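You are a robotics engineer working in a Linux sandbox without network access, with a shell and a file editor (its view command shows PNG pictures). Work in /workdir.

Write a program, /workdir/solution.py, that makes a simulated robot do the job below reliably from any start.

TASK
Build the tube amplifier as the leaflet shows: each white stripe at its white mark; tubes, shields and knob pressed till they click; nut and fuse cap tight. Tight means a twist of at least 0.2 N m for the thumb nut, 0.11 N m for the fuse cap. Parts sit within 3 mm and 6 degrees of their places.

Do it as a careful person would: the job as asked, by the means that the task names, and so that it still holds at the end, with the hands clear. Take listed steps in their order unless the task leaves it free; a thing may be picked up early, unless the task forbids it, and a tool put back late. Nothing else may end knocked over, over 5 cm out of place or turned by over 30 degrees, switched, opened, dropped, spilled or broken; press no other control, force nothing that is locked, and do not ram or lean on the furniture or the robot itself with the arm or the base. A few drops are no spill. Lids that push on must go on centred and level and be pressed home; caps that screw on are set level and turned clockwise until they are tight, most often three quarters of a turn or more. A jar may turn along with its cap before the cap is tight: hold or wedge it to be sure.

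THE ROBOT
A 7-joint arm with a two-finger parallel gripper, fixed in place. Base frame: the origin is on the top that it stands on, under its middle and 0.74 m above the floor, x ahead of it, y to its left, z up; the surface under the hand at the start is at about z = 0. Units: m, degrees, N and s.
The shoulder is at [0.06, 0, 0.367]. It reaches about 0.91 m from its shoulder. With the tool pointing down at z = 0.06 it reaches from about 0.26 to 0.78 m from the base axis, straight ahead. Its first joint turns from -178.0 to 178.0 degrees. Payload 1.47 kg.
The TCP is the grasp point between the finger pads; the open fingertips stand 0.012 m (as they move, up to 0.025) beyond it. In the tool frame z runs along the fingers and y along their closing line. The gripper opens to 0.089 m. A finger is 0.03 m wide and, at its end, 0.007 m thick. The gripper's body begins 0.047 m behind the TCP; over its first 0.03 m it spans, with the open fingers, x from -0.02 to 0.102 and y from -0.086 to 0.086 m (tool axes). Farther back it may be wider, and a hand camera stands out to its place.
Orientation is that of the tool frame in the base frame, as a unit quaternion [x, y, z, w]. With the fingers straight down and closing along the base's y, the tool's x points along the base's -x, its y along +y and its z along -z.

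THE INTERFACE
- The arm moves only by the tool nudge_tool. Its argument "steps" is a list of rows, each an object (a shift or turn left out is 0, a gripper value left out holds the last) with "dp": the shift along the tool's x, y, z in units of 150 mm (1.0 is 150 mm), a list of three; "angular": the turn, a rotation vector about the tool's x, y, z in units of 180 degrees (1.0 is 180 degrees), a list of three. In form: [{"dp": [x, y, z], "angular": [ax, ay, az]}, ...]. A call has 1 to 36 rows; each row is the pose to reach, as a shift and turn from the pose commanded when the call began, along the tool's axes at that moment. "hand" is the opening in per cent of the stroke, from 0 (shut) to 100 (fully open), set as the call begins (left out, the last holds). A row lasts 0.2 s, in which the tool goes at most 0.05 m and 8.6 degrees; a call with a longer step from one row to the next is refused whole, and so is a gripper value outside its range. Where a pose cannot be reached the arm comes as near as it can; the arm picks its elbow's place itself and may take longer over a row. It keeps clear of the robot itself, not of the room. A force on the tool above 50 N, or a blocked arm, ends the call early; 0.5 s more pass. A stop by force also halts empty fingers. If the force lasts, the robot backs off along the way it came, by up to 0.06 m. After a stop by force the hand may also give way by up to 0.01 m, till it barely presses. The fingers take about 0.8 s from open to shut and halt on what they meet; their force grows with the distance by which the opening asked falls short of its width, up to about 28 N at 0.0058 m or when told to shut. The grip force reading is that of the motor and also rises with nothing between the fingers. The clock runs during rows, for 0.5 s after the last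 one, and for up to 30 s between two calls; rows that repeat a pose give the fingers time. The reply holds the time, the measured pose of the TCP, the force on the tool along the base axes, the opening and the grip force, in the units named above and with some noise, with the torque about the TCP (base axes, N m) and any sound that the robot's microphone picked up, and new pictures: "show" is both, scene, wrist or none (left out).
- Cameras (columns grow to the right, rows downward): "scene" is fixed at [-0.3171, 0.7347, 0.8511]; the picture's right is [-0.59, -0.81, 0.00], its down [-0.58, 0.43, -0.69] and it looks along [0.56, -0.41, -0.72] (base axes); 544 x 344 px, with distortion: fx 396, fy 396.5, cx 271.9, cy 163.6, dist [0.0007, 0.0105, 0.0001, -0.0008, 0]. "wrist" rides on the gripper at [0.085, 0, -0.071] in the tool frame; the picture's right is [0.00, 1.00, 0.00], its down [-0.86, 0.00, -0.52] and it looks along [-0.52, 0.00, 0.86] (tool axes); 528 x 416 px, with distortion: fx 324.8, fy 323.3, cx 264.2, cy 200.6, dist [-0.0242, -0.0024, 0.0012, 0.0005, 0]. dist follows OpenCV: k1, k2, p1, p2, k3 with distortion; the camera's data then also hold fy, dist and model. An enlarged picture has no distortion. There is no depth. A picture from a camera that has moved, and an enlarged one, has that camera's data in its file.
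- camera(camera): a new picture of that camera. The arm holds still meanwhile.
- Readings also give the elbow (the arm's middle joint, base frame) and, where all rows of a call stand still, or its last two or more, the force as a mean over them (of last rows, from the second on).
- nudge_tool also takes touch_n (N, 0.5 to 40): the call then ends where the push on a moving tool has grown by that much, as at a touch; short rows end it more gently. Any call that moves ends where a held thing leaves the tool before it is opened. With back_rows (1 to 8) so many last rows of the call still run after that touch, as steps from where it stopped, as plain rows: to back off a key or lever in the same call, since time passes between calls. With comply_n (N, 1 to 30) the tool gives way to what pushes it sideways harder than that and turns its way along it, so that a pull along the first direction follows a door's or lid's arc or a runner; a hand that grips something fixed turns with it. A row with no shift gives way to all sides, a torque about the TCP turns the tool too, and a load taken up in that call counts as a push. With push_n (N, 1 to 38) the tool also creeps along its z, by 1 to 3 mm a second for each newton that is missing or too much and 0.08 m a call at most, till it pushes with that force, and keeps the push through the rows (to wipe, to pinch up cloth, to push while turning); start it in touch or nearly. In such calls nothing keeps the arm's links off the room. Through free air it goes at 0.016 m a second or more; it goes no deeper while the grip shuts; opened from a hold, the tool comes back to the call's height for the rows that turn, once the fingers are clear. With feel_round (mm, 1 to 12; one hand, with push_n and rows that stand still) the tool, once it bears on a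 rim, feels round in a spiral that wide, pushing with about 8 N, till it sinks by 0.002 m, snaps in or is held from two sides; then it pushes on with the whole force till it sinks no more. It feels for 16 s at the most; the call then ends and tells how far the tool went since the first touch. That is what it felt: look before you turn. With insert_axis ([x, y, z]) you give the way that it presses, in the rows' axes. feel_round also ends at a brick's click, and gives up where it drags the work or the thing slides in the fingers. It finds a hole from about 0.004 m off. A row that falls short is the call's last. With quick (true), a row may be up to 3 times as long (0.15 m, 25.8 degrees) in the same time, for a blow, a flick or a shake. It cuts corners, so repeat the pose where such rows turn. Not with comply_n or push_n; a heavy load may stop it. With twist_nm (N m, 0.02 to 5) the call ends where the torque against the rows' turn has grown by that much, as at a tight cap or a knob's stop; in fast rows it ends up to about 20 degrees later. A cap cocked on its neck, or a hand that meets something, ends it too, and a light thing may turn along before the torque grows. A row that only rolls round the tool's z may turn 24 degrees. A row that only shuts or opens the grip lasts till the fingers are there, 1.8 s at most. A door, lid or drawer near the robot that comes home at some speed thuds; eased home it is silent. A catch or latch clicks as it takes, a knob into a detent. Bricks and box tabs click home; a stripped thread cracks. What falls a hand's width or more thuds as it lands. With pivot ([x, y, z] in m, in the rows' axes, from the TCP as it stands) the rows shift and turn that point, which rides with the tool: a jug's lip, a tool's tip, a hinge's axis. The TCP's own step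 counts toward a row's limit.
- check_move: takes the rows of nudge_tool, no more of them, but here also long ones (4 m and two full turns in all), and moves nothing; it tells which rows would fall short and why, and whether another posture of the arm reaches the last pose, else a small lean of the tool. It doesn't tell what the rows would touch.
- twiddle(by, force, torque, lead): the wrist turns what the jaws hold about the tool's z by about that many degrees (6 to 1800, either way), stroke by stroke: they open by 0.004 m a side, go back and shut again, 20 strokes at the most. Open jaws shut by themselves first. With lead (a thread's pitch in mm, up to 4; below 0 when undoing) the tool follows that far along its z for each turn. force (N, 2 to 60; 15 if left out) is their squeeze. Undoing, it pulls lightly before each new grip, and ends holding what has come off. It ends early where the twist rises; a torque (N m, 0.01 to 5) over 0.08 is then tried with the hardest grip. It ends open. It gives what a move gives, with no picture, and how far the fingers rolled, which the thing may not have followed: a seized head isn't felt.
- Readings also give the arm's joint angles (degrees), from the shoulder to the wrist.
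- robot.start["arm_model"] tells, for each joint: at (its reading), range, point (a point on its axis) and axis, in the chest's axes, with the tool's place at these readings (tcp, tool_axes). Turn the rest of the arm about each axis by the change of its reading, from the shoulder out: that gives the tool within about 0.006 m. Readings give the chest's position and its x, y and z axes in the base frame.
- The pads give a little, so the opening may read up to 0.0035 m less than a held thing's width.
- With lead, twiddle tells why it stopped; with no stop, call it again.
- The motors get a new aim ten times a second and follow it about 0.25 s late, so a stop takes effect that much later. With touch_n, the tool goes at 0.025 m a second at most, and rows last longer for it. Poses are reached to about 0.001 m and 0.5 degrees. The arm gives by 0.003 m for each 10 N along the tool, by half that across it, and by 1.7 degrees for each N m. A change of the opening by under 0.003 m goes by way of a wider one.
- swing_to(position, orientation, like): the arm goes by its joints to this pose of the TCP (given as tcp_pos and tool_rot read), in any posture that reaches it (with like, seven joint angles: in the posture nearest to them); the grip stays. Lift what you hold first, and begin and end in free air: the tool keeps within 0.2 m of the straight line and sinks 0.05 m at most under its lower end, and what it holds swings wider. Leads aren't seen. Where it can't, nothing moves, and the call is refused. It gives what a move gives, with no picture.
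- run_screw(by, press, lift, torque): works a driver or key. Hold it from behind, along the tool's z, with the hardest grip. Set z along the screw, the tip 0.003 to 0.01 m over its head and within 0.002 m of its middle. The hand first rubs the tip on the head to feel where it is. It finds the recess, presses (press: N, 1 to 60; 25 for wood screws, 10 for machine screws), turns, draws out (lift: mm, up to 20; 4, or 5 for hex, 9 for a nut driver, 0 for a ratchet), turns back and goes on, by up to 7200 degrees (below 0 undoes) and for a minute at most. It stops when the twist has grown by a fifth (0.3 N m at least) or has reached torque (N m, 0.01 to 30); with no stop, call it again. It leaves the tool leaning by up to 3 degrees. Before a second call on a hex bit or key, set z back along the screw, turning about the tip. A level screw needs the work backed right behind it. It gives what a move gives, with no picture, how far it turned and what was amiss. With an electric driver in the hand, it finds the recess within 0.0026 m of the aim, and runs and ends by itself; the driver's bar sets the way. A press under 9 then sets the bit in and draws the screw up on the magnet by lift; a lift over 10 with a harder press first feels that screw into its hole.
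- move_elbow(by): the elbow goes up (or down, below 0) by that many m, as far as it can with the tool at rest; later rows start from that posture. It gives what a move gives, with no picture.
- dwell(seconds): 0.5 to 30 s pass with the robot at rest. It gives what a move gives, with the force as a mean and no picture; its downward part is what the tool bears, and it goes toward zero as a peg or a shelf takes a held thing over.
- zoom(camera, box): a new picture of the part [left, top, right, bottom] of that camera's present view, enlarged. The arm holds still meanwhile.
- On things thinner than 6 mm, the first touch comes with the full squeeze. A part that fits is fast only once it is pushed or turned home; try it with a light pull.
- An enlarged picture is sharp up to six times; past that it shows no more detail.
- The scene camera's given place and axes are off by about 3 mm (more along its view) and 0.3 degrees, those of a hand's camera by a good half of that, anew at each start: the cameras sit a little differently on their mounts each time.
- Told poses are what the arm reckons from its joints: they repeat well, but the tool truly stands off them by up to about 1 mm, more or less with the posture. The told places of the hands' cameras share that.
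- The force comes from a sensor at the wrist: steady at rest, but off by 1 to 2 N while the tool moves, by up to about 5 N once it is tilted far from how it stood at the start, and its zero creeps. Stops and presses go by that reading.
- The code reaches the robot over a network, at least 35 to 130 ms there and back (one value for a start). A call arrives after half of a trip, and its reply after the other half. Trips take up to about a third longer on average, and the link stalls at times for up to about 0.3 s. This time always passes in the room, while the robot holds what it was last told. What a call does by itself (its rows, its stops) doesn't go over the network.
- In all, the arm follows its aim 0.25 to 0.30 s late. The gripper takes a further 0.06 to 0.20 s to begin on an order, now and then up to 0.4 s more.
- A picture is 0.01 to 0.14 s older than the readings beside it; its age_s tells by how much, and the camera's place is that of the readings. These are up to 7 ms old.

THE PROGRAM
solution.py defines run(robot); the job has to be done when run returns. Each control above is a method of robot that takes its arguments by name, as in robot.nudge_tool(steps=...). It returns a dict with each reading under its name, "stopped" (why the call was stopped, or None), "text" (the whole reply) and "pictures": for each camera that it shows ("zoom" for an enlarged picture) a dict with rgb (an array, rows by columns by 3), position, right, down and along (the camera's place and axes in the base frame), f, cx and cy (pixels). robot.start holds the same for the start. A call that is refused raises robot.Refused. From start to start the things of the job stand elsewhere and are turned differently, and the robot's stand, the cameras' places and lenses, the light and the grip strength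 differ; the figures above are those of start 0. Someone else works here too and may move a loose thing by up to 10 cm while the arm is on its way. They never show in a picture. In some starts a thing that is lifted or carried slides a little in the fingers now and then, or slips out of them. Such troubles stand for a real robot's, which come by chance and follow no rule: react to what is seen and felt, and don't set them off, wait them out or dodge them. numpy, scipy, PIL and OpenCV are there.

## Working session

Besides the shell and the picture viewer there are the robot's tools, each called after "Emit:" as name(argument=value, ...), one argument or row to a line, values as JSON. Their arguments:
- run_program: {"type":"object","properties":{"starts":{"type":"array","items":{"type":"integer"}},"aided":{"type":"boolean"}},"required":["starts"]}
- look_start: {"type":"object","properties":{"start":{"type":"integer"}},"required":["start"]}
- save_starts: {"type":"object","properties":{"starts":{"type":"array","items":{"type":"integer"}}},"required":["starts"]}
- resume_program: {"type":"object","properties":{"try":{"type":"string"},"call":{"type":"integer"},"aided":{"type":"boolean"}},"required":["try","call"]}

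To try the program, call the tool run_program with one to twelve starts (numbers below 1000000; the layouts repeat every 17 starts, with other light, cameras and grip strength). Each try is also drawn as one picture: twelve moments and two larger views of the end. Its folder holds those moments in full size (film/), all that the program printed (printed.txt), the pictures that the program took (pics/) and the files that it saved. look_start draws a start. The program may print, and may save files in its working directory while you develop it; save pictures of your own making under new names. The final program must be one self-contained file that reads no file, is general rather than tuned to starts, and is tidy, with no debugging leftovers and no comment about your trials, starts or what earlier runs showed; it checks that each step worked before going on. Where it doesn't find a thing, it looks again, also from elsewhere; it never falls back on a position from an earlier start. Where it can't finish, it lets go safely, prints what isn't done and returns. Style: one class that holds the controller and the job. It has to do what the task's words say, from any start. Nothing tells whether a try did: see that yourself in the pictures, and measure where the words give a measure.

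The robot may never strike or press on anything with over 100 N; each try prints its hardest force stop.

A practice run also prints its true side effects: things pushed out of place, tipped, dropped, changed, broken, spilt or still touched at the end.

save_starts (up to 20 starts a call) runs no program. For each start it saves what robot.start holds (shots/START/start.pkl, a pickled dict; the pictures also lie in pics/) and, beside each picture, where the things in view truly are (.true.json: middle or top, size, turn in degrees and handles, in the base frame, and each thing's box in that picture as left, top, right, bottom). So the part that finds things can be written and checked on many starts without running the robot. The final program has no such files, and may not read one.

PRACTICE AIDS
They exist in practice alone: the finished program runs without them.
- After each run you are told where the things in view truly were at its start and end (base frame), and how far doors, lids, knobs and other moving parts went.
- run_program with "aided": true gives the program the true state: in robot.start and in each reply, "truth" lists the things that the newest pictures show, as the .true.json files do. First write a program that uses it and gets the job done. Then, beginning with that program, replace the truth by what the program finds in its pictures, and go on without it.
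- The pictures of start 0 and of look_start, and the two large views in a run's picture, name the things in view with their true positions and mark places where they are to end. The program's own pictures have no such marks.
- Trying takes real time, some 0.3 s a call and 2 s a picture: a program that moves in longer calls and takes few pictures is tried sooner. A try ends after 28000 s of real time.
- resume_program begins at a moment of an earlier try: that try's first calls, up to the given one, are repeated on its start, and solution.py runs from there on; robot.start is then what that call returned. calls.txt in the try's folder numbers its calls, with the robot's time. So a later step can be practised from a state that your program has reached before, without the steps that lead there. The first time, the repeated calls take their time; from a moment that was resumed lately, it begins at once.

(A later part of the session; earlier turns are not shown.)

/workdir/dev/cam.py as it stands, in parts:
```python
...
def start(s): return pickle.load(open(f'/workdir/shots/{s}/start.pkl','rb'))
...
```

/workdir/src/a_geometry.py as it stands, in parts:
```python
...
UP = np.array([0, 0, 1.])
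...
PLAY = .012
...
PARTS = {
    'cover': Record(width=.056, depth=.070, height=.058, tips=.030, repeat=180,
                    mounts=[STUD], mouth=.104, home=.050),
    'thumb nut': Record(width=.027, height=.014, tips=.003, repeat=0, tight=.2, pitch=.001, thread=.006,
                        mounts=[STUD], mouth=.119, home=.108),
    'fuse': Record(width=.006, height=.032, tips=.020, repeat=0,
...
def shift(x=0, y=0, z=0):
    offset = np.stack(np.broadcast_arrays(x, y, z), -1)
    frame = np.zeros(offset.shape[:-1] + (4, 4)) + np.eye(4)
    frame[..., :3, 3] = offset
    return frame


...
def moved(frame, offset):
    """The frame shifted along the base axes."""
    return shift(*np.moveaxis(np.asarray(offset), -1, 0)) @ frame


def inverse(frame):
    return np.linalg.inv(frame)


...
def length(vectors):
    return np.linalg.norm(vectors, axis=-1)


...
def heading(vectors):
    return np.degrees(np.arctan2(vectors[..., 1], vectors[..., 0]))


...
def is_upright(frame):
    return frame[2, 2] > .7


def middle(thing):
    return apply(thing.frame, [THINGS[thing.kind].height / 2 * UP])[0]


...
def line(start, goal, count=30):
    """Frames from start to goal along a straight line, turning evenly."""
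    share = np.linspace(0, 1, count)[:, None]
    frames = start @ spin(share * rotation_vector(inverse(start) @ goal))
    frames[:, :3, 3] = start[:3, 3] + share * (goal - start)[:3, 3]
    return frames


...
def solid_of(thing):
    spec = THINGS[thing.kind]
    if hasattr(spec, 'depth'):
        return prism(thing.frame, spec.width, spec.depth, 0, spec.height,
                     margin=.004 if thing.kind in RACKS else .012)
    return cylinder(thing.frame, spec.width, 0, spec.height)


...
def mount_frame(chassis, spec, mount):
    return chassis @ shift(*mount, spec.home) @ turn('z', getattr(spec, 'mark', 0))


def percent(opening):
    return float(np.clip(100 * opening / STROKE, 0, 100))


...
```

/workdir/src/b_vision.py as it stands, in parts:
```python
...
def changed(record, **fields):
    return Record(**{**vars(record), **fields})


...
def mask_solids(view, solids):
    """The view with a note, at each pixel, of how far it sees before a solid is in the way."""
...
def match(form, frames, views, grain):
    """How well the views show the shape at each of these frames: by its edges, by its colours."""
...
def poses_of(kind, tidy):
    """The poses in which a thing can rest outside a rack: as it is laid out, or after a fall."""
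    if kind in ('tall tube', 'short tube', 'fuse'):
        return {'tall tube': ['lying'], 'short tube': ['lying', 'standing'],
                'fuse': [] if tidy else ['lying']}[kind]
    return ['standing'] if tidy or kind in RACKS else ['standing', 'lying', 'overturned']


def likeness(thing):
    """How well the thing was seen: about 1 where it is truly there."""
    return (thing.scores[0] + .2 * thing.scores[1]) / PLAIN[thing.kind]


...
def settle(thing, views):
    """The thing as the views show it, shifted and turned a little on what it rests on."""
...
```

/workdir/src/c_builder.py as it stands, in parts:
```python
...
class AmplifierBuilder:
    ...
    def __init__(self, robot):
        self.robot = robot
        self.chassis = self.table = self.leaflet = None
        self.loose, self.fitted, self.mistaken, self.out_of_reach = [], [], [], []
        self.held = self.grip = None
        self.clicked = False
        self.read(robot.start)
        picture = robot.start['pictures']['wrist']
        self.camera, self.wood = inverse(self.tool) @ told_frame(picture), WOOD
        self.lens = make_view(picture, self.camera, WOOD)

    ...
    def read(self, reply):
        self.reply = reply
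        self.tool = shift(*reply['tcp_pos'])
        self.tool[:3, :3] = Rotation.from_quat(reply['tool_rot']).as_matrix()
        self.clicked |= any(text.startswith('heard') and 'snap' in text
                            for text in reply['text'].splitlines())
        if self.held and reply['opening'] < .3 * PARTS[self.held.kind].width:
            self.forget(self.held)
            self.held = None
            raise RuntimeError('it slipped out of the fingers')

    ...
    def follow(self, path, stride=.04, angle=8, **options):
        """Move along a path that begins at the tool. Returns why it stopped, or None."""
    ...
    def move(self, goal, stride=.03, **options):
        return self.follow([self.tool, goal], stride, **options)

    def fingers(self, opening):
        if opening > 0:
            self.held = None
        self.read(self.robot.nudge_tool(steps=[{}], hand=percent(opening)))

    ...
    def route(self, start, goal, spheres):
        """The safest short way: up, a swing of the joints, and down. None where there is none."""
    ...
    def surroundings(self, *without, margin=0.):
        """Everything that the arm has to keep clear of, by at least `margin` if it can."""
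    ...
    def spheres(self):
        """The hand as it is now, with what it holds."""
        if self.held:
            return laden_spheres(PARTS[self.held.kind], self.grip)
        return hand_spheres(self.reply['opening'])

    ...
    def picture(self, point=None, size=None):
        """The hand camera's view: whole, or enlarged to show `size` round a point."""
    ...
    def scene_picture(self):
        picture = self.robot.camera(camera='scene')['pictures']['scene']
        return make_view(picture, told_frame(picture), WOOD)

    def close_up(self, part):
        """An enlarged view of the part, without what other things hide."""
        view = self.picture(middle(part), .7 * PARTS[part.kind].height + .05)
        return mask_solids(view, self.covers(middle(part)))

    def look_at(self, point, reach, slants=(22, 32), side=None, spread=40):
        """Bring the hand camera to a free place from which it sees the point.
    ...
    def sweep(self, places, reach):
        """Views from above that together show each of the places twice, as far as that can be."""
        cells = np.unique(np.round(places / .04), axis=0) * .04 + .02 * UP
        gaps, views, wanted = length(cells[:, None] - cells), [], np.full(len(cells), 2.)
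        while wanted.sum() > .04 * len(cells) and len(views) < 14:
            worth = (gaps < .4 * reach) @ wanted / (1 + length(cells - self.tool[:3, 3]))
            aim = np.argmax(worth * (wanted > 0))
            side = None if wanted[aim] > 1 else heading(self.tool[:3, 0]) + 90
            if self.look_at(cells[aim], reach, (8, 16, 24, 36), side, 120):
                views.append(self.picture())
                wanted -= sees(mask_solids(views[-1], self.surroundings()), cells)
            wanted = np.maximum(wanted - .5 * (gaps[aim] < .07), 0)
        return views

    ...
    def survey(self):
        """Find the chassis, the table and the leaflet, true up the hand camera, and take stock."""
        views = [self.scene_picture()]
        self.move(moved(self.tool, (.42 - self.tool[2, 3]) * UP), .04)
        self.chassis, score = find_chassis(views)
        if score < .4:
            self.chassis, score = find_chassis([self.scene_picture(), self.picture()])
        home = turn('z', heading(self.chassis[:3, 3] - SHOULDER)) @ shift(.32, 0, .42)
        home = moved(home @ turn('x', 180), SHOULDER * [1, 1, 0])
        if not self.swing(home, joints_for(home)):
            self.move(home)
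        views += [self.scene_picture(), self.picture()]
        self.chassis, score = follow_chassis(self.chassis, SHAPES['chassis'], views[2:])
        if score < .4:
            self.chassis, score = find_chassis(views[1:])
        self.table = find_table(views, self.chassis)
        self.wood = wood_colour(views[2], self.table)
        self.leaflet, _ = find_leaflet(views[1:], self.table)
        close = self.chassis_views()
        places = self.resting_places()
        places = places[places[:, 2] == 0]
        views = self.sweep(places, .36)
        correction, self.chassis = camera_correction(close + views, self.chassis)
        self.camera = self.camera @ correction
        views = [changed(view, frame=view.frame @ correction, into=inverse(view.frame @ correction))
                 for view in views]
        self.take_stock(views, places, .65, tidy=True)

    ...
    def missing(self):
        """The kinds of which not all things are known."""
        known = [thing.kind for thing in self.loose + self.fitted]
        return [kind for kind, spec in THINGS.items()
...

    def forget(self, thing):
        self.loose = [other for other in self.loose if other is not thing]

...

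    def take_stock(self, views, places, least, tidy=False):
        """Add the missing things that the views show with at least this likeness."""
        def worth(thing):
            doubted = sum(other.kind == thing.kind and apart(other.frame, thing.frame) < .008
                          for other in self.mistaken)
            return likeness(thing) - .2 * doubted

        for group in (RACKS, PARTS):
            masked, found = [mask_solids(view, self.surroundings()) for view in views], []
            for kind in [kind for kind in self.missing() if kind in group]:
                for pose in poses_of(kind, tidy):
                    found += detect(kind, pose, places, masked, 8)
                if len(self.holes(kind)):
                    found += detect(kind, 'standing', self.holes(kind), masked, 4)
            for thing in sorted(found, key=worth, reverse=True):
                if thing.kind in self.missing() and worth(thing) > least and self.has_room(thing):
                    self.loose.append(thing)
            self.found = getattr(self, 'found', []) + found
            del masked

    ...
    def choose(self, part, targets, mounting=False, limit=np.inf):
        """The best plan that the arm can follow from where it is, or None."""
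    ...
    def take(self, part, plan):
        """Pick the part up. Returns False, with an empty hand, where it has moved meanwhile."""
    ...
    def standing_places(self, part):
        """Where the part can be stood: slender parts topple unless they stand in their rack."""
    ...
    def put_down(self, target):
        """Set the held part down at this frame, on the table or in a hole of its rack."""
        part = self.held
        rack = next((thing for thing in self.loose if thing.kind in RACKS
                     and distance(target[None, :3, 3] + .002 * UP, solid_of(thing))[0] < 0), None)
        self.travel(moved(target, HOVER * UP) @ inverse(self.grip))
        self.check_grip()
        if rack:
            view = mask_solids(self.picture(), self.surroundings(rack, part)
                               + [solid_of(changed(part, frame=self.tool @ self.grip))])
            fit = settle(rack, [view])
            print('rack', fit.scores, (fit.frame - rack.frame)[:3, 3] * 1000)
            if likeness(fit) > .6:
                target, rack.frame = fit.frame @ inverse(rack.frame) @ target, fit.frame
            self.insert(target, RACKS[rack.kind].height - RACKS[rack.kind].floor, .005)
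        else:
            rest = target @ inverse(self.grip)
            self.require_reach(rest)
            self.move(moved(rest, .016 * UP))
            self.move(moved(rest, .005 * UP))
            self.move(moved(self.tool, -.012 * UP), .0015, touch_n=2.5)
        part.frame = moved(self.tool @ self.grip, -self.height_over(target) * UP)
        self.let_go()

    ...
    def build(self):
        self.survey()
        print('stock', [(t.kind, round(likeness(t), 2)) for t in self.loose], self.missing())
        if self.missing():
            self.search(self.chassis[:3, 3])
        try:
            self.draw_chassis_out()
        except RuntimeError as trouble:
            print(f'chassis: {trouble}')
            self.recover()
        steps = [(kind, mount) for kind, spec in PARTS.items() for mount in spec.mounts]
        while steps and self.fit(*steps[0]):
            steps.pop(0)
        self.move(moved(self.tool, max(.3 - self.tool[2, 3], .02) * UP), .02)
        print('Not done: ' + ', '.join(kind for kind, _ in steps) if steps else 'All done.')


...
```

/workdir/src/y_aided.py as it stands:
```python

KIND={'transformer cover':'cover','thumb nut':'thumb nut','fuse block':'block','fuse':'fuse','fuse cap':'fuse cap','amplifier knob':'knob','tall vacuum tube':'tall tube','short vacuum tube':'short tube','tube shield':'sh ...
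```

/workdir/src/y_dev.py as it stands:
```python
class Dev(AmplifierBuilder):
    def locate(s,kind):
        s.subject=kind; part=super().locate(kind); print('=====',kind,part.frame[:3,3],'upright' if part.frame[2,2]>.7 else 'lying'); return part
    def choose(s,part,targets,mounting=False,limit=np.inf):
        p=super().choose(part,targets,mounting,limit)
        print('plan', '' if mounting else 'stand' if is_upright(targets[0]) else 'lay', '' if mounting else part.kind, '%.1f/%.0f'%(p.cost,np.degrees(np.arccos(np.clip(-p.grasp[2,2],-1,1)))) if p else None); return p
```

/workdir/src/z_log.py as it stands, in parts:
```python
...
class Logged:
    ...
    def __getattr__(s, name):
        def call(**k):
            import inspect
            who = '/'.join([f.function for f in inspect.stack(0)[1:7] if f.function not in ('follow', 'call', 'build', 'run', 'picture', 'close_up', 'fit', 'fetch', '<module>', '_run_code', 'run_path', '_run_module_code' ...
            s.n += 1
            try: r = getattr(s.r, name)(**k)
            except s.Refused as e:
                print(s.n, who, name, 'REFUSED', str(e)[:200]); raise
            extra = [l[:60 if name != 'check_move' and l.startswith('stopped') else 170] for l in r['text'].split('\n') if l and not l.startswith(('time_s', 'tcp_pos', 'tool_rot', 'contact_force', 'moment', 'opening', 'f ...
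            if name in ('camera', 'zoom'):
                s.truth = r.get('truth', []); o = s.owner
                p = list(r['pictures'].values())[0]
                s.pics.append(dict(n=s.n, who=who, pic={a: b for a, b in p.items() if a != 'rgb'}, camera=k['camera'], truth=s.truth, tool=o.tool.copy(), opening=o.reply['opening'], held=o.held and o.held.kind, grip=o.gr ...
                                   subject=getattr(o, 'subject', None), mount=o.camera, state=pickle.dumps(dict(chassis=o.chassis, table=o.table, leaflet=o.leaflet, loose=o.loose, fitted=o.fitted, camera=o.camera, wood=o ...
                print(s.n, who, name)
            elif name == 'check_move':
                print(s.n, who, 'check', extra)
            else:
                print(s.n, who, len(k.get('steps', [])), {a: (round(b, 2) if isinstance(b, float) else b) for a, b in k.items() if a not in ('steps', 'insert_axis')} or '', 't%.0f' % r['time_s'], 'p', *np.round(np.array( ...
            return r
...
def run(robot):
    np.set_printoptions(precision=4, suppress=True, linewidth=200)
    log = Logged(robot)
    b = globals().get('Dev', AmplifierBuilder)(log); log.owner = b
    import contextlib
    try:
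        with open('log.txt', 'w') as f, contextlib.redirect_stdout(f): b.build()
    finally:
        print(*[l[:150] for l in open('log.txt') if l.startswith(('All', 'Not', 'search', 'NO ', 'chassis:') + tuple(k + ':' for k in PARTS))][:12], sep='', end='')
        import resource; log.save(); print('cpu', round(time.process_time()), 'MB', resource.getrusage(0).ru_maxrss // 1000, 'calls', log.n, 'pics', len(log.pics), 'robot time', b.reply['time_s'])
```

```bash
cd /workdir && python3 - <<'E'
p='src/c_builder.py'; s=open(p).read()
def rep(a,b):
    global s
    assert s.count(a)==1,(s.count(a),a); s=s.replace(a,b)
rep("places = places[places[:, 2] == 0]","places = places[places[:, 2] < .005]")
rep("self.clicked = False\n        self.read(robot.start)","self.clicked, self.tidy = False, True\n        self.read(robot.start)")
rep("""            self.held = None
            raise RuntimeError('it slipped""","""            self.held, self.tidy = None, False
            raise RuntimeError('it slipped""")
rep("self.take_stock(views, places, .65, tidy=True)","self.take_stock(views, places, .65)")
rep("def take_stock(self, views, places, least, tidy=False):","def take_stock(self, views, places, least):")
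rep("poses_of(kind, tidy):","poses_of(kind, self.tidy):")
rep("len(views) < 14:","len(views) < min(3 + len(cells) / 20, 14):")
rep("""            self.found = getattr(self, 'found', []) + found
""","")
rep("""            view = mask_solids(self.picture(), self.surroundings(rack, part)
                               + [solid_of(changed(part, frame=self.tool @ self.grip))])
            fit = settle(rack, [view])
            print('rack', fit.scores, (fit.frame - rack.frame)[:3, 3] * 1000)
            if likeness(fit) > .6:
                target, rack.frame = fit.frame @ inverse(rack.frame) @ target, fit.frame
""","")
open(p,'w').write(s)
p='src/z_log.py'; s=open(p).read()
rep("if a not in ('steps', 'insert_axis')}","if a not in ('steps', 'insert_axis', 'position', 'orientation', 'like', 'pivot')}")
open(p,'w').write(s)
p='src/c_builder.py'; s=open(p).read()
rep("print('stock', [(t.kind, round(likeness(t), 2)) for t in self.loose], self.missing())","print('stock', *[f'{t.kind} {likeness(t):.2f}' for t in self.loose], self.missing())")
open(p,'w').write(s)
E
cat > src/y_drops.py <<'E'

class Dev(Dev):
    def build(s):
        rnd=np.random.default_rng(int(abs(s.tool[:3,3].sum())*1e5)+int(s.robot.start['pictures']['wrist']['f']*100))
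        s.survey(); done=[]
        print('stock', *[f'{t.kind} {likeness(t):.2f}' for t in s.loose], s.missing())
        todo=list(s.loose); rnd.shuffle(todo)
        todo=[t for t in todo if t.kind in PARTS and 'tube' not in t.kind]+[t for t in todo if 'tube' in t.kind][:2]
        for n,part in enumerate(todo):
            try:
                s.subject=part.kind
                if s.look_at(middle(part),.2):
                    fit=settle(part,[s.close_up(part)])
                    if fit.scores[0]<.2: print('gone',part.kind); continue
                    part.frame=fit.frame
                spec=PARTS[part.kind]; target=[mount_frame(s.chassis,spec,spec.mounts[0])]
                plan=is_upright(part.frame) and s.choose(part,target,True,30) or s.choose(part,s.standing_places(part) or target)
                if not plan: continue
                if not s.take(part,plan): continue
                goal=moved(plan.target@plan.turn,plan.rise*UP)@inverse(s.grip)
                way=s.route(s.tool,goal,s.spheres())
                share=rnd.uniform(-.3,.9)
                path=np.vstack([line(s.tool,way.across[0],8),way.across]); k=int(max(share,0)*len(path))
                if k>1: s.follow(path[:k])
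                s.held=None; s.forget(part); at=s.tool[:3,3].copy()
                s.follow(path[max(k-1,0):max(k-1,0)+6],.015,hand=percent(s.reply['opening']+.012))
                print('DROP',part.kind,round(share,2),at)
                s.move(moved(s.tool,max(.25-s.tool[2,3],.02)*UP))
                seen=[]
                for look in range(3):
                    if look==0: s.look_at(at*[1,1,0],.36,(8,16,24)); s.picture()
                    elif look==1: s.scene_picture()
                    else: s.look_at(at*[1,1,0],.45,(8,16,24),heading(s.tool[:3,0])+150); s.picture()
                    seen=[t for t in s.robot.truth if KIND.get(t['name'])==part.kind and all(length(t['centre']-middle(o))>.015 for o in s.loose if o.kind==part.kind)]
                    if seen: break
                print('LANDED',seen)
                if not seen: continue
                t=seen[0]; c=np.array(t['centre']); s.subject=('drop',part.kind,n,t)
                if c[2]<-.01: continue
                ghost=Record(kind=part.kind,frame=shift(*c)@shift(z=-spec.height/2),scores=[1,0]); side=None
                for i in range(3):
                    if s.look_at(c,.19,(22,32),side): s.picture(c,.7*spec.height+.05)
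                    side=heading(s.tool[:3,0])+125
                s.loose.append(ghost)
            except RuntimeError as e:
                print('TROUBLE',e)
                if s.held: s.fingers(s.reply['opening']+PLAY)
                s.move(moved(s.tool,max(.25-s.tool[2,3],.02)*UP))
E
sed -i "s/('All', 'Not', 'search', 'NO ', 'chassis:')/('All', 'Not', 'NO ', 'chassis:', 'TROUBLE')/" src/z_log.py
dev/mk.sh y_aided.py y_dev.py y_drops.py z_log.py
```

```text
1840 /workdir/solution.py
```

Emit:
run_program(
  starts=[102,103,105,108,110,112,113,117],
  aided=true,
)

```text
start 102: the program ran to its end; ended at 470 s after 330 calls; force stops 1, the hardest at 50 N; side effects: amp tall1 was dropped, not set down; amp cover was dropped, not set down; amp nut was dropped, not set down; picture: runs/023_start102/film.png
truly, at the start (base frame, m): amplifier chassis middle [0.233, 0.184, 0.06], turned -87.0 degrees; transformer cover middle [0.38, -0.014, 0.029], turned 85.0 degrees; tall vacuum tube middle [0.339, 0.482, 0.056], turned -97.0 degrees; tall vacuum tube middle [0.157, 0.433, 0.017], turned 83.0 degrees; short vacuum tube middle [0.312, 0.417, 0.042], turned -87.0 degrees; short vacuum tube middle [0.132, 0.564, 0.037], turned -153.0 degrees; tube shield middle [0.342, 0.583, 0.039], turned 93.0 degrees; tube shield middle [0.457, 0.631, 0.039], turned -105.0 degrees; thumb nut middle [0.28, -0.239, 0.007], turned 95.0 degrees; fuse cap middle [0.256, -0.15, 0.013], turned -167.0 degrees; amplifier knob middle [0.282, -0.012, 0.009], turned 125.0 degrees; tube holder middle [0.293, 0.463, 0.009], turned -112.0 degrees
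truly, at the end (base frame, m): amplifier chassis middle [0.233, 0.184, 0.06], turned -87.0 degrees; transformer cover middle [0.4, 0.242, 0.028], turned 24.0 degrees; fuse middle [0.292, -0.116, 0.016], turned -73.0 degrees; tall vacuum tube middle [0.367, 0.362, 0.018], turned 144.0 degrees; tall vacuum tube middle [0.131, 0.435, 0.017], turned 72.0 degrees; short vacuum tube middle [0.312, 0.417, 0.042], turned -87.0 degrees; short vacuum tube middle [0.132, 0.564, 0.037], turned -153.0 degrees; tube shield middle [0.307, 0.625, 0.02], turned 37.0 degrees; tube shield middle [0.475, 0.598, 0.02], turned -150.0 degrees; thumb nut middle [0.204, -0.204, 0.007], turned 91.0 degrees; amplifier knob middle [0.26, -0.033, 0.009], turned 114.0 degrees; tube holder middle [0.293, 0.463, 0.009], turned -112.0 degrees; leaflet middle [0.545, 0.209, 0.133], turned -91.0 degrees
cpu 57 MB 424 calls 330 pics 75 robot time 469.5

start 103: the program ran to its end; ended at 454 s after 335 calls; force stops 0; side effects: none; picture: runs/023_start103/film.png
truly, at the start (base frame, m): amplifier chassis middle [0.328, -0.016, 0.06], turned -139.0 degrees; transformer cover middle [0.222, -0.297, 0.029], turned 141.0 degrees; tall vacuum tube middle [0.526, 0.283, 0.017], turned 43.0 degrees; tall vacuum tube middle [0.446, 0.224, 0.017], turned 52.0 degrees; short vacuum tube middle [0.546, 0.078, 0.042], turned -108.0 degrees; short vacuum tube middle [0.587, 0.319, 0.037], turned -155.0 degrees; tube shield middle [0.471, 0.368, 0.039], turned -60.0 degrees; tube shield middle [0.736, 0.083, 0.039], turned 108.0 degrees; fuse cap middle [0.134, -0.279, 0.013], turned 180.0 degrees; amplifier knob middle [0.193, -0.234, 0.009], turned -129.0 degrees; tube holder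 middle [0.544, 0.127, 0.009], turned -133.0 degrees
truly, at the end (base frame, m): amplifier chassis middle [0.328, -0.016, 0.06], turned -139.0 degrees; transformer cover middle [0.223, -0.276, 0.029], turned 141.0 degrees; fuse middle [0.243, -0.061, 0.066], turned -164.0 degrees; tall vacuum tube middle [0.526, 0.283, 0.017], turned 43.0 degrees; tall vacuum tube middle [0.446, 0.224, 0.017], turned 52.0 degrees; short vacuum tube middle [0.492, 0.077, 0.027], turned -81.0 degrees; short vacuum tube middle [0.544, 0.372, 0.015], turned -139.0 degrees; tube shield middle [0.426, 0.403, 0.02], turned -127.0 degrees; tube shield middle [0.683, 0.115, 0.02], turned 58.0 degrees; fuse cap middle [0.111, -0.283, 0.013], turned 179.0 degrees; amplifier knob middle [0.194, -0.236, 0.009], turned 43.0 degrees; tube holder middle [0.544, 0.127, 0.009], turned -133.0 degrees
cpu 48 MB 410 calls 335 pics 77 robot time 453.8

start 105: the program ran to its end; ended at 404 s after 288 calls; force stops 0; side effects: amp shield0 was dropped, not set down; amp shield1 was dropped, not set down; amp tall1 was dropped, not set down; amp nut was dropped, not set down; picture: runs/023_start105/film.png
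truly, at the start (base frame, m): amplifier chassis middle [0.259, -0.105, 0.06], turned -142.0 degrees; transformer cover middle [0.13, -0.333, 0.029], turned -139.0 degrees; tall vacuum tube middle [0.64, -0.049, 0.017], turned -151.0 degrees; tall vacuum tube middle [0.409, 0.087, 0.056], turned -177.0 degrees; short vacuum tube middle [0.516, -0.038, 0.037], turned 109.0 degrees; short vacuum tube middle [0.558, 0.217, 0.037], turned 7.0 degrees; tube shield middle [0.296, 0.184, 0.039], turned 37.0 degrees; tube shield middle [0.465, 0.253, 0.039], turned -88.0 degrees; thumb nut middle [0.406, -0.16, 0.007], turned -6.0 degrees; fuse cap middle [0.227, -0.398, 0.013], turned 28.0 degrees; amplifier knob middle [0.078, -0.385, 0.009], turned 118.0 degrees; leaflet middle [0.483, -0.302, 0.133], turned -137.0 degrees; tube holder middle [0.455, 0.068, 0.009], turned -157.0 degrees
truly, at the end (base frame, m): amplifier chassis middle [0.259, -0.105, 0.06], turned -142.0 degrees; transformer cover middle [0.123, -0.332, 0.029], turned -144.0 degrees; tall vacuum tube middle [0.64, -0.049, 0.017], turned -151.0 degrees; tall vacuum tube middle [0.409, 0.086, 0.056], turned -161.0 degrees; short vacuum tube middle [0.585, -0.071, 0.015], turned -77.0 degrees; short vacuum tube middle [0.558, 0.217, 0.037], turned 7.0 degrees; tube shield middle [0.291, 0.166, 0.02], turned 20.0 degrees; tube shield middle [0.52, -0.079, 0.02], turned -139.0 degrees; thumb nut middle [0.388, -0.236, 0.007], turned -161.0 degrees; fuse cap middle [0.158, -0.255, 0.013], turned -152.0 degrees; amplifier knob middle [0.149, -0.428, 0.009], turned -6.0 degrees; tube holder middle [0.455, 0.068, 0.009], turned -157.0 degrees; leaflet middle [0.483, -0.302, 0.133], turned -137.0 degrees
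TROUBLE the fingers met something
cpu 43 MB 404 calls 288 pics 67 robot time 404.2

start 108: the program ran to its end; ended at 481 s after 332 calls; force stops 0; side effects: none; picture: runs/023_start108/film.png
truly, at the start (base frame, m): amplifier chassis middle [0.295, -0.067, 0.06], turned -144.0 degrees; transformer cover middle [0.169, -0.446, 0.029], turned -36.0 degrees; tall vacuum tube middle [0.574, 0.093, 0.017], turned 137.0 degrees; tall vacuum tube middle [0.431, 0.189, 0.056], turned -146.0 degrees; short vacuum tube middle [0.598, 0.029, 0.037], turned 80.0 degrees; short vacuum tube middle [0.472, 0.246, 0.042], turned -136.0 degrees; tube shield middle [0.703, 0.053, 0.039], turned -45.0 degrees; tube shield middle [0.643, 0.172, 0.039], turned -42.0 degrees; fuse cap middle [0.135, -0.321, 0.013], turned 5.0 degrees; amplifier knob middle [0.15, -0.262, 0.009], turned 125.0 degrees; leaflet middle [0.477, -0.216, 0.133], turned -133.0 degrees
truly, at the end (base frame, m): amplifier chassis middle [0.295, -0.067, 0.06], turned -144.0 degrees; transformer cover middle [0.089, -0.39, 0.029], turned -34.0 degrees; tall vacuum tube middle [0.574, 0.093, 0.017], turned 137.0 degrees; tall vacuum tube middle [0.431, 0.189, 0.056], turned -146.0 degrees; short vacuum tube middle [0.643, 0.008, 0.015], turned -155.0 degrees; short vacuum tube middle [0.472, 0.246, 0.042], turned -136.0 degrees; tube shield middle [0.727, 0.011, 0.02], turned 30.0 degrees; tube shield middle [0.684, 0.198, 0.02], turned -59.0 degrees; fuse cap middle [0.206, -0.248, 0.013], turned 15.0 degrees; amplifier knob middle [0.137, -0.254, 0.009], turned 131.0 degrees; tube holder middle [0.48, 0.197, 0.009], turned -126.0 degrees; leaflet middle [0.477, -0.216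, 0.133], turned -133.0 degrees
TROUBLE the fingers did not close on it
cpu 65 MB 419 calls 332 pics 73 robot time 480.4

start 110: the program ran to its end; ended at 357 s after 236 calls; force stops 0; side effects: amp shield0 was dropped, not set down; amp cover was dropped, not set down; amp shield1 was dropped, not set down; picture: runs/023_start110/film.png
truly, at the start (base frame, m): amplifier chassis middle [0.284, -0.035, 0.06], turned -130.0 degrees; transformer cover middle [0.24, -0.452, 0.029], turned -60.0 degrees; tall vacuum tube middle [0.6, 0.258, 0.017], turned -81.0 degrees; tall vacuum tube middle [0.4, 0.127, 0.017], turned 29.0 degrees; short vacuum tube middle [0.593, 0.013, 0.037], turned -10.0 degrees; short vacuum tube middle [0.461, 0.235, 0.015], turned 65.0 degrees; tube shield middle [0.489, -0.042, 0.039], turned 151.0 degrees; tube shield middle [0.707, 0.011, 0.039], turned 115.0 degrees; fuse cap middle [0.335, -0.172, 0.013], turned -76.0 degrees; amplifier knob middle [0.225, -0.318, 0.009], turned -61.0 degrees; tube holder middle [0.544, 0.127, 0.009], turned -133.0 degrees
truly, at the end (base frame, m): amplifier chassis middle [0.284, -0.035, 0.06], turned -130.0 degrees; tall vacuum tube middle [0.6, 0.258, 0.017], turned -81.0 degrees; tall vacuum tube middle [0.4, 0.127, 0.017], turned 29.0 degrees; short vacuum tube middle [0.624, 0.074, 0.015], turned -24.0 degrees; short vacuum tube middle [0.366, 0.27, 0.015], turned 60.0 degrees; tube shield middle [0.51, -0.135, 0.043], turned -73.0 degrees; tube shield middle [0.546, -0.022, 0.02], turned 148.0 degrees; fuse cap middle [0.401, -0.153, 0.013], turned 128.0 degrees; amplifier knob middle [0.161, -0.278, 0.009], turned -50.0 degrees; tube holder middle [0.544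, 0.127, 0.009], turned -133.0 degrees; leaflet middle [0.558, -0.233, 0.133], turned -135.0 degrees
cpu 83 MB 424 calls 236 pics 59 robot time 356.6

start 112: the program ran to its end; ended at 422 s after 302 calls; force stops 0; side effects: none; picture: runs/023_start112/film.png
truly, at the start (base frame, m): amplifier chassis middle [0.027, -0.238, 0.06], turned 172.0 degrees; transformer cover middle [-0.237, -0.376, 0.029], turned 7.0 degrees; tall vacuum tube middle [0.345, -0.364, 0.056], turned -164.0 degrees; tall vacuum tube middle [0.31, -0.119, 0.017], turned -101.0 degrees; short vacuum tube middle [0.21, -0.328, 0.015], turned 146.0 degrees; short vacuum tube middle [0.459, -0.114, 0.037], turned -85.0 degrees; tube shield middle [0.465, -0.291, 0.039], turned 49.0 degrees; tube shield middle [0.392, -0.485, 0.039], turned -83.0 degrees; thumb nut middle [0.004, -0.407, 0.007], turned 76.0 degrees; fuse cap middle [-0.277, -0.246, 0.013], turned 90.0 degrees; amplifier knob middle [-0.083, -0.407, 0.009], turned -120.0 degrees; tube holder middle [0.309, -0.33, 0.009], turned -179.0 degrees
truly, at the end (base frame, m): amplifier chassis middle [0.027, -0.238, 0.06], turned 172.0 degrees; transformer cover middle [-0.155, -0.445, 0.028], turned 165.0 degrees; tall vacuum tube middle [0.31, -0.119, 0.017], turned -101.0 degrees; short vacuum tube middle [0.209, -0.32, 0.015], turned 106.0 degrees; short vacuum tube middle [0.219, -0.228, 0.015], turned 176.0 degrees; tube shield middle [0.491, -0.251, 0.02], turned -34.0 degrees; tube shield middle [0.425, -0.66, 0.02], turned 128.0 degrees; fuse cap middle [-0.379, -0.249, 0.013], turned -177.0 degrees; amplifier knob middle [-0.296, -0.179, 0.009], turned -164.0 degrees; tube holder middle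 [0.309, -0.33, 0.009], turned -178.0 degrees; leaflet middle [0.113, -0.557, 0.133], turned -179.0 degrees
cpu 45 MB 425 calls 302 pics 69 robot time 422.1

start 113: the program ran to its end; ended at 417 s after 301 calls; force stops 1, the hardest at 96 N; side effects: amp nut was dropped, not set down; amp shield0 was dropped, not set down; amp tall1 was dropped, not set down; pressed on the robot itself with the arm or base; picture: runs/023_start113/film.png
truly, at the start (base frame, m): amplifier chassis middle [0.239, 0.187, 0.06], turned -94.0 degrees; transformer cover middle [0.392, 0.024, 0.029], turned 58.0 degrees; tall vacuum tube middle [0.34, 0.551, 0.056], turned -60.0 degrees; tall vacuum tube middle [0.155, 0.485, 0.017], turned -60.0 degrees; short vacuum tube middle [0.336, 0.379, 0.037], turned -153.0 degrees; short vacuum tube middle [0.183, 0.59, 0.037], turned 78.0 degrees; tube shield middle [0.456, 0.483, 0.039], turned -134.0 degrees; tube shield middle [0.091, 0.662, 0.039], turned -43.0 degrees; thumb nut middle [0.382, -0.07, 0.007], turned -158.0 degrees; fuse cap middle [0.463, -0.09, 0.013], turned 11.0 degrees; amplifier knob middle [0.261, -0.174, 0.009], turned 134.0 degrees; tube holder middle [0.315, 0.508, 0.009], turned -75.0 degrees
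truly, at the end (base frame, m): amplifier chassis middle [0.239, 0.187, 0.06], turned -94.0 degrees; transformer cover middle [0.397, 0.123, 0.029], turned 59.0 degrees; tall vacuum tube middle [0.34, 0.553, 0.056], turned -61.0 degrees; tall vacuum tube middle [0.247, 0.61, 0.017], turned -32.0 degrees; short vacuum tube middle [0.406, 0.442, 0.015], turned 86.0 degrees; short vacuum tube middle [0.183, 0.59, 0.037], turned 78.0 degrees; tube shield middle [0.391, 0.375, 0.02], turned 171.0 degrees; tube shield middle [0.091, 0.661, 0.039], turned -41.0 degrees; thumb nut middle [0.245, -0.17, 0.007], turned 75.0 degrees; fuse cap middle [0.451, -0.205, 0.013], turned -36.0 degrees; amplifier knob middle [0.263, -0.082, 0.009], turned -86.0 degrees; tube holder middle [0.315, 0.509, 0.009], turned -75.0 degrees; leaflet middle [0.556, 0.2, 0.133], turned -90.0 degrees
TROUBLE the fingers did not close on it
cpu 47 MB 438 calls 301 pics 68 robot time 416.9

start 117: the program ran to its end; ended at 410 s after 315 calls; force stops 0; side effects: amp shield0 on the floor; amp tall0 was dropped, not set down; amp nut was dropped, not set down; amp shield0 was dropped, not set down; picture: runs/023_start117/film.png
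truly, at the start (base frame, m): amplifier chassis middle [0.292, 0.134, 0.06], turned -23.0 degrees; transformer cover middle [0.342, -0.189, 0.029], turned -23.0 degrees; fuse middle [0.482, -0.005, 0.016], turned -30.0 degrees; tall vacuum tube middle [0.105, 0.525, 0.017], turned 136.0 degrees; tall vacuum tube middle [0.092, 0.278, 0.017], turned -7.0 degrees; short vacuum tube middle [0.126, 0.374, 0.037], turned 35.0 degrees; short vacuum tube middle [0.13, 0.463, 0.037], turned 101.0 degrees; tube shield middle [-0.057, 0.411, 0.039], turned -62.0 degrees; tube shield middle [-0.006, 0.47, 0.039], turned 142.0 degrees; thumb nut middle [0.544, -0.051, 0.007], turned -43.0 degrees; fuse cap middle [0.52, 0.049, 0.013], turned 8.0 degrees; amplifier knob middle [0.483, -0.24, 0.009], turned 171.0 degrees; leaflet middle [0.474, 0.312, 0.133], turned -46.0 degrees; fuse block middle [0.482, -0.005, 0.007], turned -30.0 degrees
truly, at the end (base frame, m): amplifier chassis middle [0.292, 0.134, 0.06], turned -23.0 degrees; transformer cover middle [0.342, -0.189, 0.029], turned -23.0 degrees; tall vacuum tube middle [0.125, 0.471, 0.017], turned -64.0 degrees; tall vacuum tube middle [0.092, 0.278, 0.017], turned -7.0 degrees; short vacuum tube middle [0.186, 0.311, 0.015], turned 36.0 degrees; short vacuum tube middle [0.17, 0.416, 0.015], turned 36.0 degrees; tube shield middle [0.03, 0.449, 0.02], turned 61.0 degrees; amplifier knob middle [0.435, -0.021, 0.009], turned -147.0 degrees; tube holder middle [-0.016, 0.249, 0.009], turned -9.0 degrees; leaflet middle [0.474, 0.312, 0.133], turned -46.0 degrees; fuse block middle [0.482, -0.005, 0.007], turned -30.0 degrees
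cpu 50 MB 424 calls 315 pics 65 robot time 409.6
```

```bash
cd /workdir; for r in 113 102; do grep -B7 -A3 -E "stopped.*force" runs/023_start$r/log.txt | cut -c1-230; echo; done; grep -h -E "^stock" runs/023*/log.txt | cut -c1-260
```

```text
30 sweep/look_at/travel 5  t36 p 538.4 545.9 281.2 F -0.3 0.3 0.5 Mz -0.02 o70.0 q 47 47 3 59 -3 62 -10 
31 survey/sweep camera
32 sweep/look_at/travel 1 {'hand': 78.65} t36 p 538.6 545.6 279.4 F -0.4 0.2 -0.1 Mz -0.01 o70.0 q 47 47 3 60 -3 61 -10 
33 look_at/travel/swing 0  t38 p 294.1 468.9 281.7 F -0.2 0.0 -0.1 Mz 0.0 o70.0 q 58 5 6 122 -1 41 4 
34 survey/sweep camera
35 sweep/look_at/travel 6 {'hand': 78.65} t41 p 295.4 467.9 480.5 F -0.3 0.0 -0.4 Mz -0.01 o70.0 q 56 0 8 96 0 73 3 
36 look_at/travel/swing 0  t43 p 385.0 -84.7 504.2 F -0.1 0.1 -0.1 Mz 0.0 o70.0 q -15 -25 0 112 1 93 -60 
37 look_at/travel/swing 0  t46 p 249.9 -249.3 549.6 F -0.6 0.6 1.3 Mz -0.05 o70.0 q -77 -40 6 119 23 90 -129 ['the forearm leant on something, up to 330 N', 'hardest press of base, trunk or arm so far: 315 N', 'stopped: the force 
38 sweep/look_at/travel 2 {'hand': 78.65} t49 p 251.6 -249.1 588.2 F -0.8 1.0 -0.5 Mz -0.03 o70.0 q -75 -36 4 110 22 95 -126 ['hardest press of base, trunk or arm so far: 315 N']
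39 look_at/travel/swing swing_to REFUSED it found no way there; nothing moved
40 sweep/look_at/travel 14  t52 p 59.4 -153.3 266.8 F -0.3 -0.1 0.0 Mz -0.01 o70.0 q -92 -58 -2 168 2 82 -124 ['hardest press of base, trunk or arm so far: 315 N']

53 sweep/look_at/travel 3 {'hand': 78.65} t72 p 288.3 160.2 240.4 F -0.5 0.0 -0.5 Mz 0.0 o69.9 q 35 -32 -1 161 0 51 35 
54 survey/sweep camera
55 sweep/look_at/travel 1 {'hand': 78.65} t73 p 288.1 160.2 240.6 F -0.2 0.1 -0.2 Mz 0.0 o69.9 q 35 -33 -1 162 0 51 35 
56 look_at/travel/swing 0  t76 p 193.0 283.1 240.6 F -0.1 -0.1 -0.3 Mz 0.01 o69.9 q 64 -24 1 155 1 49 -11 
57 survey/sweep camera
58 sweep/look_at/travel 7 {'hand': 78.65} t80 p 191.9 282.7 481.1 F -0.2 0.2 -0.1 Mz 0.0 o69.9 q 63 -31 1 120 1 91 -11 
59 look_at/travel/swing 0  t82 p 278.6 -88.2 483.9 F -0.2 -0.7 0.0 Mz -0.01 o69.9 q -22 -40 -1 124 1 101 -38 
60 look_at/travel/swing 0  t84 p 81.7 -170.8 454.1 F -1.0 -1.5 0.4 Mz -0.1 o69.9 q -86 -39 9 128 -5 114 -46 ['the wrist leant on something, up to 23 N', 'stopped: the force on the tool passed its limit at 50 N (the']
61 sweep/look_at/travel 1 {'hand': 78.65} t85 p 81.3 -171.2 454.0 F -1.0 -1.7 0.6 Mz -0.1 o69.9 q -86 -39 9 128 -5 114 -46 ['the wrist leant on something, up to 14 N']
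62 look_at/travel/swing 0  t87 p 14.3 -152.4 453.7 F -0.7 -0.2 -0.6 Mz -0.01 o69.9 q -106 -52 -4 134 2 108 -62 ['the wrist leant on something, up to 12 N']
63 sweep/look_at/travel 5  t88 p 14.0 -152.1 281.5 F -0.4 -0.5 -0.8 Mz 0.0 o69.9 q -107 -57 -4 165 0 83 -64 

stock block 1.07 holder 0.76 short tube 1.09 knob 1.08 tall tube 1.08 fuse cap 1.01 tall tube 1.01 short tube 1.00 thumb nut 0.97 shield 0.95 fuse 0.95 cover 0.89 shield 0.66 []
stock holder 1.07 block 0.95 short tube 1.05 tall tube 1.02 fuse cap 0.98 shield 0.98 short tube 0.97 knob 0.97 fuse 0.94 tall tube 0.92 cover 0.88 thumb nut 0.83 shield 0.74 []
stock holder 0.86 block 0.78 tall tube 1.00 short tube 0.99 cover 0.98 tall tube 0.96 fuse cap 0.94 short tube 0.93 shield 0.90 thumb nut 0.85 knob 0.84 shield 0.73 ['fuse']
stock block 1.14 holder 0.88 tall tube 1.15 short tube 1.12 cover 1.07 tall tube 1.06 thumb nut 1.05 shield 1.03 knob 1.00 fuse cap 1.00 short tube 1.00 fuse 0.83 shield 0.79 []
stock holder 1.06 block 0.94 tall tube 1.07 short tube 0.94 thumb nut 0.92 knob 0.91 shield 0.90 tall tube 0.90 cover 0.89 fuse cap 0.87 fuse 0.87 short tube 0.83 shield 0.80 []
stock block 1.07 holder 0.99 cover 1.03 tall tube 1.02 tall tube 1.02 fuse 1.01 knob 1.01 fuse cap 0.96 shield 0.95 thumb nut 0.94 short tube 0.91 shield 0.88 short tube 0.86 []
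stock block 1.13 holder 0.95 tall tube 1.27 knob 1.15 thumb nut 1.12 short tube 1.11 shield 1.05 fuse cap 1.04 short tube 1.02 tall tube 0.98 cover 0.98 fuse 0.91 shield 0.90 []
stock holder 1.28 block 0.99 short tube 1.16 knob 1.07 short tube 1.06 thumb nut 1.00 tall tube 0.99 fuse cap 0.95 tall tube 0.92 shield 0.89 shield 0.84 fuse 0.73 ['cover']
```

```bash
cd /workdir && python3 - <<'E'
import glob,re
rows=[]
for f in sorted(glob.glob('runs/023*/log.txt')):
    L=open(f).read().split('\n')
    for i,l in enumerate(L):
        if l.startswith('DROP'):
            m=re.match(r'DROP (.*?) (-?[\d.]+) \[(.*)\]',l); at=[float(x) for x in m[3].split()]
            n=next(x for x in L[i:] if x.startswith('LANDED')); t=eval(n[7:])
            if t:
                t=t[0]; d=((t['centre'][0]-at[0])**2+(t['centre'][1]-at[1])**2)**.5
                rows.append((m[1],'%s h%3.0f d%3.0f z%3.0f tilt%3d'%(f[14:17],at[2]*1e3,d*1e3,t['centre'][2]*1e3,t.get('tilt',-1))))
            else: rows.append((m[1],'%s h%3.0f unseen'%(f[14:17],at[2]*1e3)))
for k in sorted(set(r[0] for r in rows)): print(k); print('   '+' | '.join(r[1] for r in rows if r[0]==k))
E
grep -B6 TROUBLE runs/023*/log.txt | cut -c10-200
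```

```text
cover
   102 h221 d209 z 28 tilt 90 | 103 h208 d 23 z 29 tilt  0 | 105 h206 d  8 z 29 tilt  0 | 110 h219 d233 z 30 tilt 90 | 112 h225 d 96 z 28 tilt 90
fuse
   102 h160 d  4 z 16 tilt  0 | 103 h177 d 10 z 66 tilt  0 | 108 h137 d 71 z  3 tilt 90 | 112 h221 d 34 z 53 tilt 90 | 113 h176 d 23 z 53 tilt 90 | 117 h184 d 31 z 53 tilt 90
fuse cap
   102 h208 d 29 z 13 tilt180 | 103 h128 d 23 z 13 tilt  0 | 105 h224 d120 z 13 tilt  0 | 108 h213 d  8 z 13 tilt  0 | 110 h208 d 65 z 13 tilt  0 | 113 h127 d115 z 13 tilt180 | 117 h131 d131 z 13 tilt180
knob
   102 h123 d 31 z  9 tilt  0 | 103 h202 d 15 z  9 tilt180 | 105 h120 d 10 z  9 tilt  0 | 108 h123 d 17 z  9 tilt  0 | 112 h203 d215 z  9 tilt180 | 113 h236 d 32 z  9 tilt180 | 117 h160 d  9 z  9 tilt  0
shield
   102 h164 d 54 z 20 tilt 90 | 102 h166 d 39 z 20 tilt 90 | 103 h164 d 61 z 20 tilt 90 | 103 h163 d 58 z 20 tilt 90 | 105 h264 d 52 z 20 tilt 90 | 105 h292 d169 z 20 tilt 90 | 108 h166 d 47 z 20 tilt 90 | 108 h165 d 49 z 20 tilt 90 | 110 h289 d 44 z 20 tilt 90 | 110 h277 d131 z 43 tilt142 | 112 h165 d 48 z 20 tilt 90 | 112 h165 d177 z 20 tilt 90 | 113 h164 d  0 z 39 tilt  0 | 113 h317 d 63 z 20 tilt 90 | 117 h192 d152 z-720 tilt 90 | 117 h166 d184 z-720 tilt 90
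short tube
   103 h198 d 82 z 27 tilt127 | 103 h154 d 69 z 15 tilt 95 | 108 h235 d 69 z 15 tilt 95 | 110 h142 d384 z 15 tilt 92 | 112 h226 d 90 z 15 tilt 93 | 117 h190 d 71 z 15 tilt 95
tall tube
   102 h171 d 50 z 17 tilt 90 | 102 h215 d142 z 18 tilt 91 | 105 h202 d  2 z 56 tilt  0 | 108 h134 d 23 z 17 tilt 90 | 112 h210 d 75 z 18 tilt 92 | 113 h184 d 97 z 17 tilt 90 | 117 h169 d 70 z 17 tilt 90
thumb nut
   102 h209 d114 z  7 tilt180 | 103 h209 d 12 z 58 tilt  0 | 105 h183 d 80 z  7 tilt180 | 108 h120 d  4 z  7 tilt  0 | 110 h210 d 12 z 58 tilt  0 | 112 h118 d  1 z  7 tilt  0 | 113 h251 d187 z  7 tilt180 | 117 h211 d 68 z  7 tilt180
start105/log.txt-283 take/travel 1  t398 p 601.3 17.3 105.3 F 0.1 0.4 -0.7 Mz 0.02 o46.8 q 14 32 -4 117 -62 35 125 
start105/log.txt-284 take/check_place zoom
start105/log.txt-place tall tube [0.3785 0.6715] [-0.5503  1.4958  0.    ]
start105/log.txt-285 require_reach/can_follow/ask check ['every row is in reach']
start105/log.txt-286 take/grasp 2  t399 p 612.6 -1.0 72.8 F 0.3 0.1 -0.4 Mz 0.02 o46.8 q 13 38 -6 114 -66 32 127 
start105/log.txt-287 take/grasp 11 {'touch_n': 5} t402 p 626.1 -23.2 36.6 F 0.3 0.4 -0.5 Mz 0.01 o46.8 q 12 45 -8 109 -68 28 128 ['stopped in row 11: the force on the tool changed by as much 
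start105/log.txt:TROUBLE the fingers met something

start108/log.txt-264 require_reach/can_follow/ask check ['every row is in reach']
start108/log.txt-265 take/grasp 2  t389 p 172.3 -441.5 95.4 F 0.5 -0.1 -0.4 Mz -0.01 o67.6 q -68 22 -7 136 -12 18 -116 
start108/log.txt-266 take/grasp 9 {'touch_n': 5} t392 p 168.7 -446.8 54.1 F 0.4 -0.2 -0.6 Mz 0.0 o67.6 q -68 29 -7 134 -13 12 -116 
start108/log.txt-267 take/grasp/fingers 1 {'hand': 0.0} t393 p 168.7 -446.6 54.1 F 0.3 -0.3 -0.6 Mz 0.0 o0.0 q -68 29 -8 134 -13 12 -116 
start108/log.txt-268 take/grasp/fingers 1 {'hand': 76.4} t395 p 168.8 -446.7 54.0 F 0.1 -0.3 -0.5 Mz 0.0 o68.0 q -68 29 -8 134 -13 12 -116 
start108/log.txt-269 take/grasp 5  t397 p 176.2 -435.4 142.1 F 0.3 -0.1 -0.8 Mz 0.0 o68.0 q -68 13 -6 137 -12 26 -117 
start108/log.txt:TROUBLE the fingers did not close on it

start113/log.txt-257 require_reach/can_follow/ask check ['every row is in reach']
start113/log.txt-258 take/grasp 2  t355 p 398.2 20.0 95.7 F 0.2 -0.2 -0.1 Mz 0.0 o68.4 q 4 10 -2 150 10 26 25 ['hardest press of base, trunk or arm so far: 315 N']
start113/log.txt-259 take/grasp 9 {'touch_n': 5} t358 p 393.7 24.3 53.6 F 0.3 -0.3 0.1 Mz 0.0 o68.4 q 2 19 1 150 14 19 21 ['hardest press of base, trunk or arm so far: 315 N']
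start113/log.txt-260 take/grasp/fingers 1 {'hand': 0.0} t359 p 393.6 24.2 53.5 F 0.2 -0.2 -0.1 Mz 0.0 o0.0 q 2 19 1 150 14 19 21 ['hardest press of base, trunk or arm so far: 315 N']
start113/log.txt-261 take/grasp/fingers 1 {'hand': 76.4} t360 p 393.6 24.2 53.5 F 0.2 -0.3 -0.1 Mz 0.0 o68.0 q 2 19 1 150 14 19 21 ['hardest press of base, trunk or arm so far: 315 N']
start113/log.txt-262 take/grasp 5  t362 p 404.9 16.3 143.3 F 0.4 -0.2 -0.2 Mz -0.01 o68.0 q 4 2 -3 149 7 36 28 ['hardest press of base, trunk or arm so far: 315 N']
start113/log.txt:TROUBLE the fingers did not close on it
```

```bash
cd /workdir && ls runs/023_start113/film | head -20; grep -h -E "leant|hardest" runs/02[23]*/log.txt | grep -o -E "q [-0-9 ]+ \['[^']*leant[^']*'" | head; grep -c leant runs/0[12]*/log.txt | grep -v ":0"
```

```text
00_0s.png
01_15s.png
02_34s.png
03_57s.png
04_80s.png
05_123s.png
06_158s.png
07_187s.png
08_234s.png
09_289s.png
10_345s.png
11_417s.png
q -64 -38 -3 152 19 80 88 ['the wrist leant on something, up to 36 N'
q -64 -38 -3 152 19 80 88 ['the wrist leant on something, up to 17 N'
q 92 -80 62 143 72 92 -24 ['the forearm leant on something, up to 54 N'
q 92 -80 62 142 72 92 -24 ['the forearm leant on something, up to 14 N'
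q 95 -76 61 143 70 88 -23 ['the forearm leant on something, up to 63 N'
q -86 -39 9 128 -5 114 -46 ['the wrist leant on something, up to 23 N'
q -86 -39 9 128 -5 114 -46 ['the wrist leant on something, up to 14 N'
q -106 -52 -4 134 2 108 -62 ['the wrist leant on something, up to 12 N'
q -91 -46 2 156 1 90 -50 ['the wrist leant on something, up to 135 N'
q -77 -40 6 119 23 90 -129 ['the forearm leant on something, up to 330 N'
runs/022_start85/log.txt:2
runs/022_start97/log.txt:3
runs/023_start102/log.txt:4
runs/023_start113/log.txt:1
```

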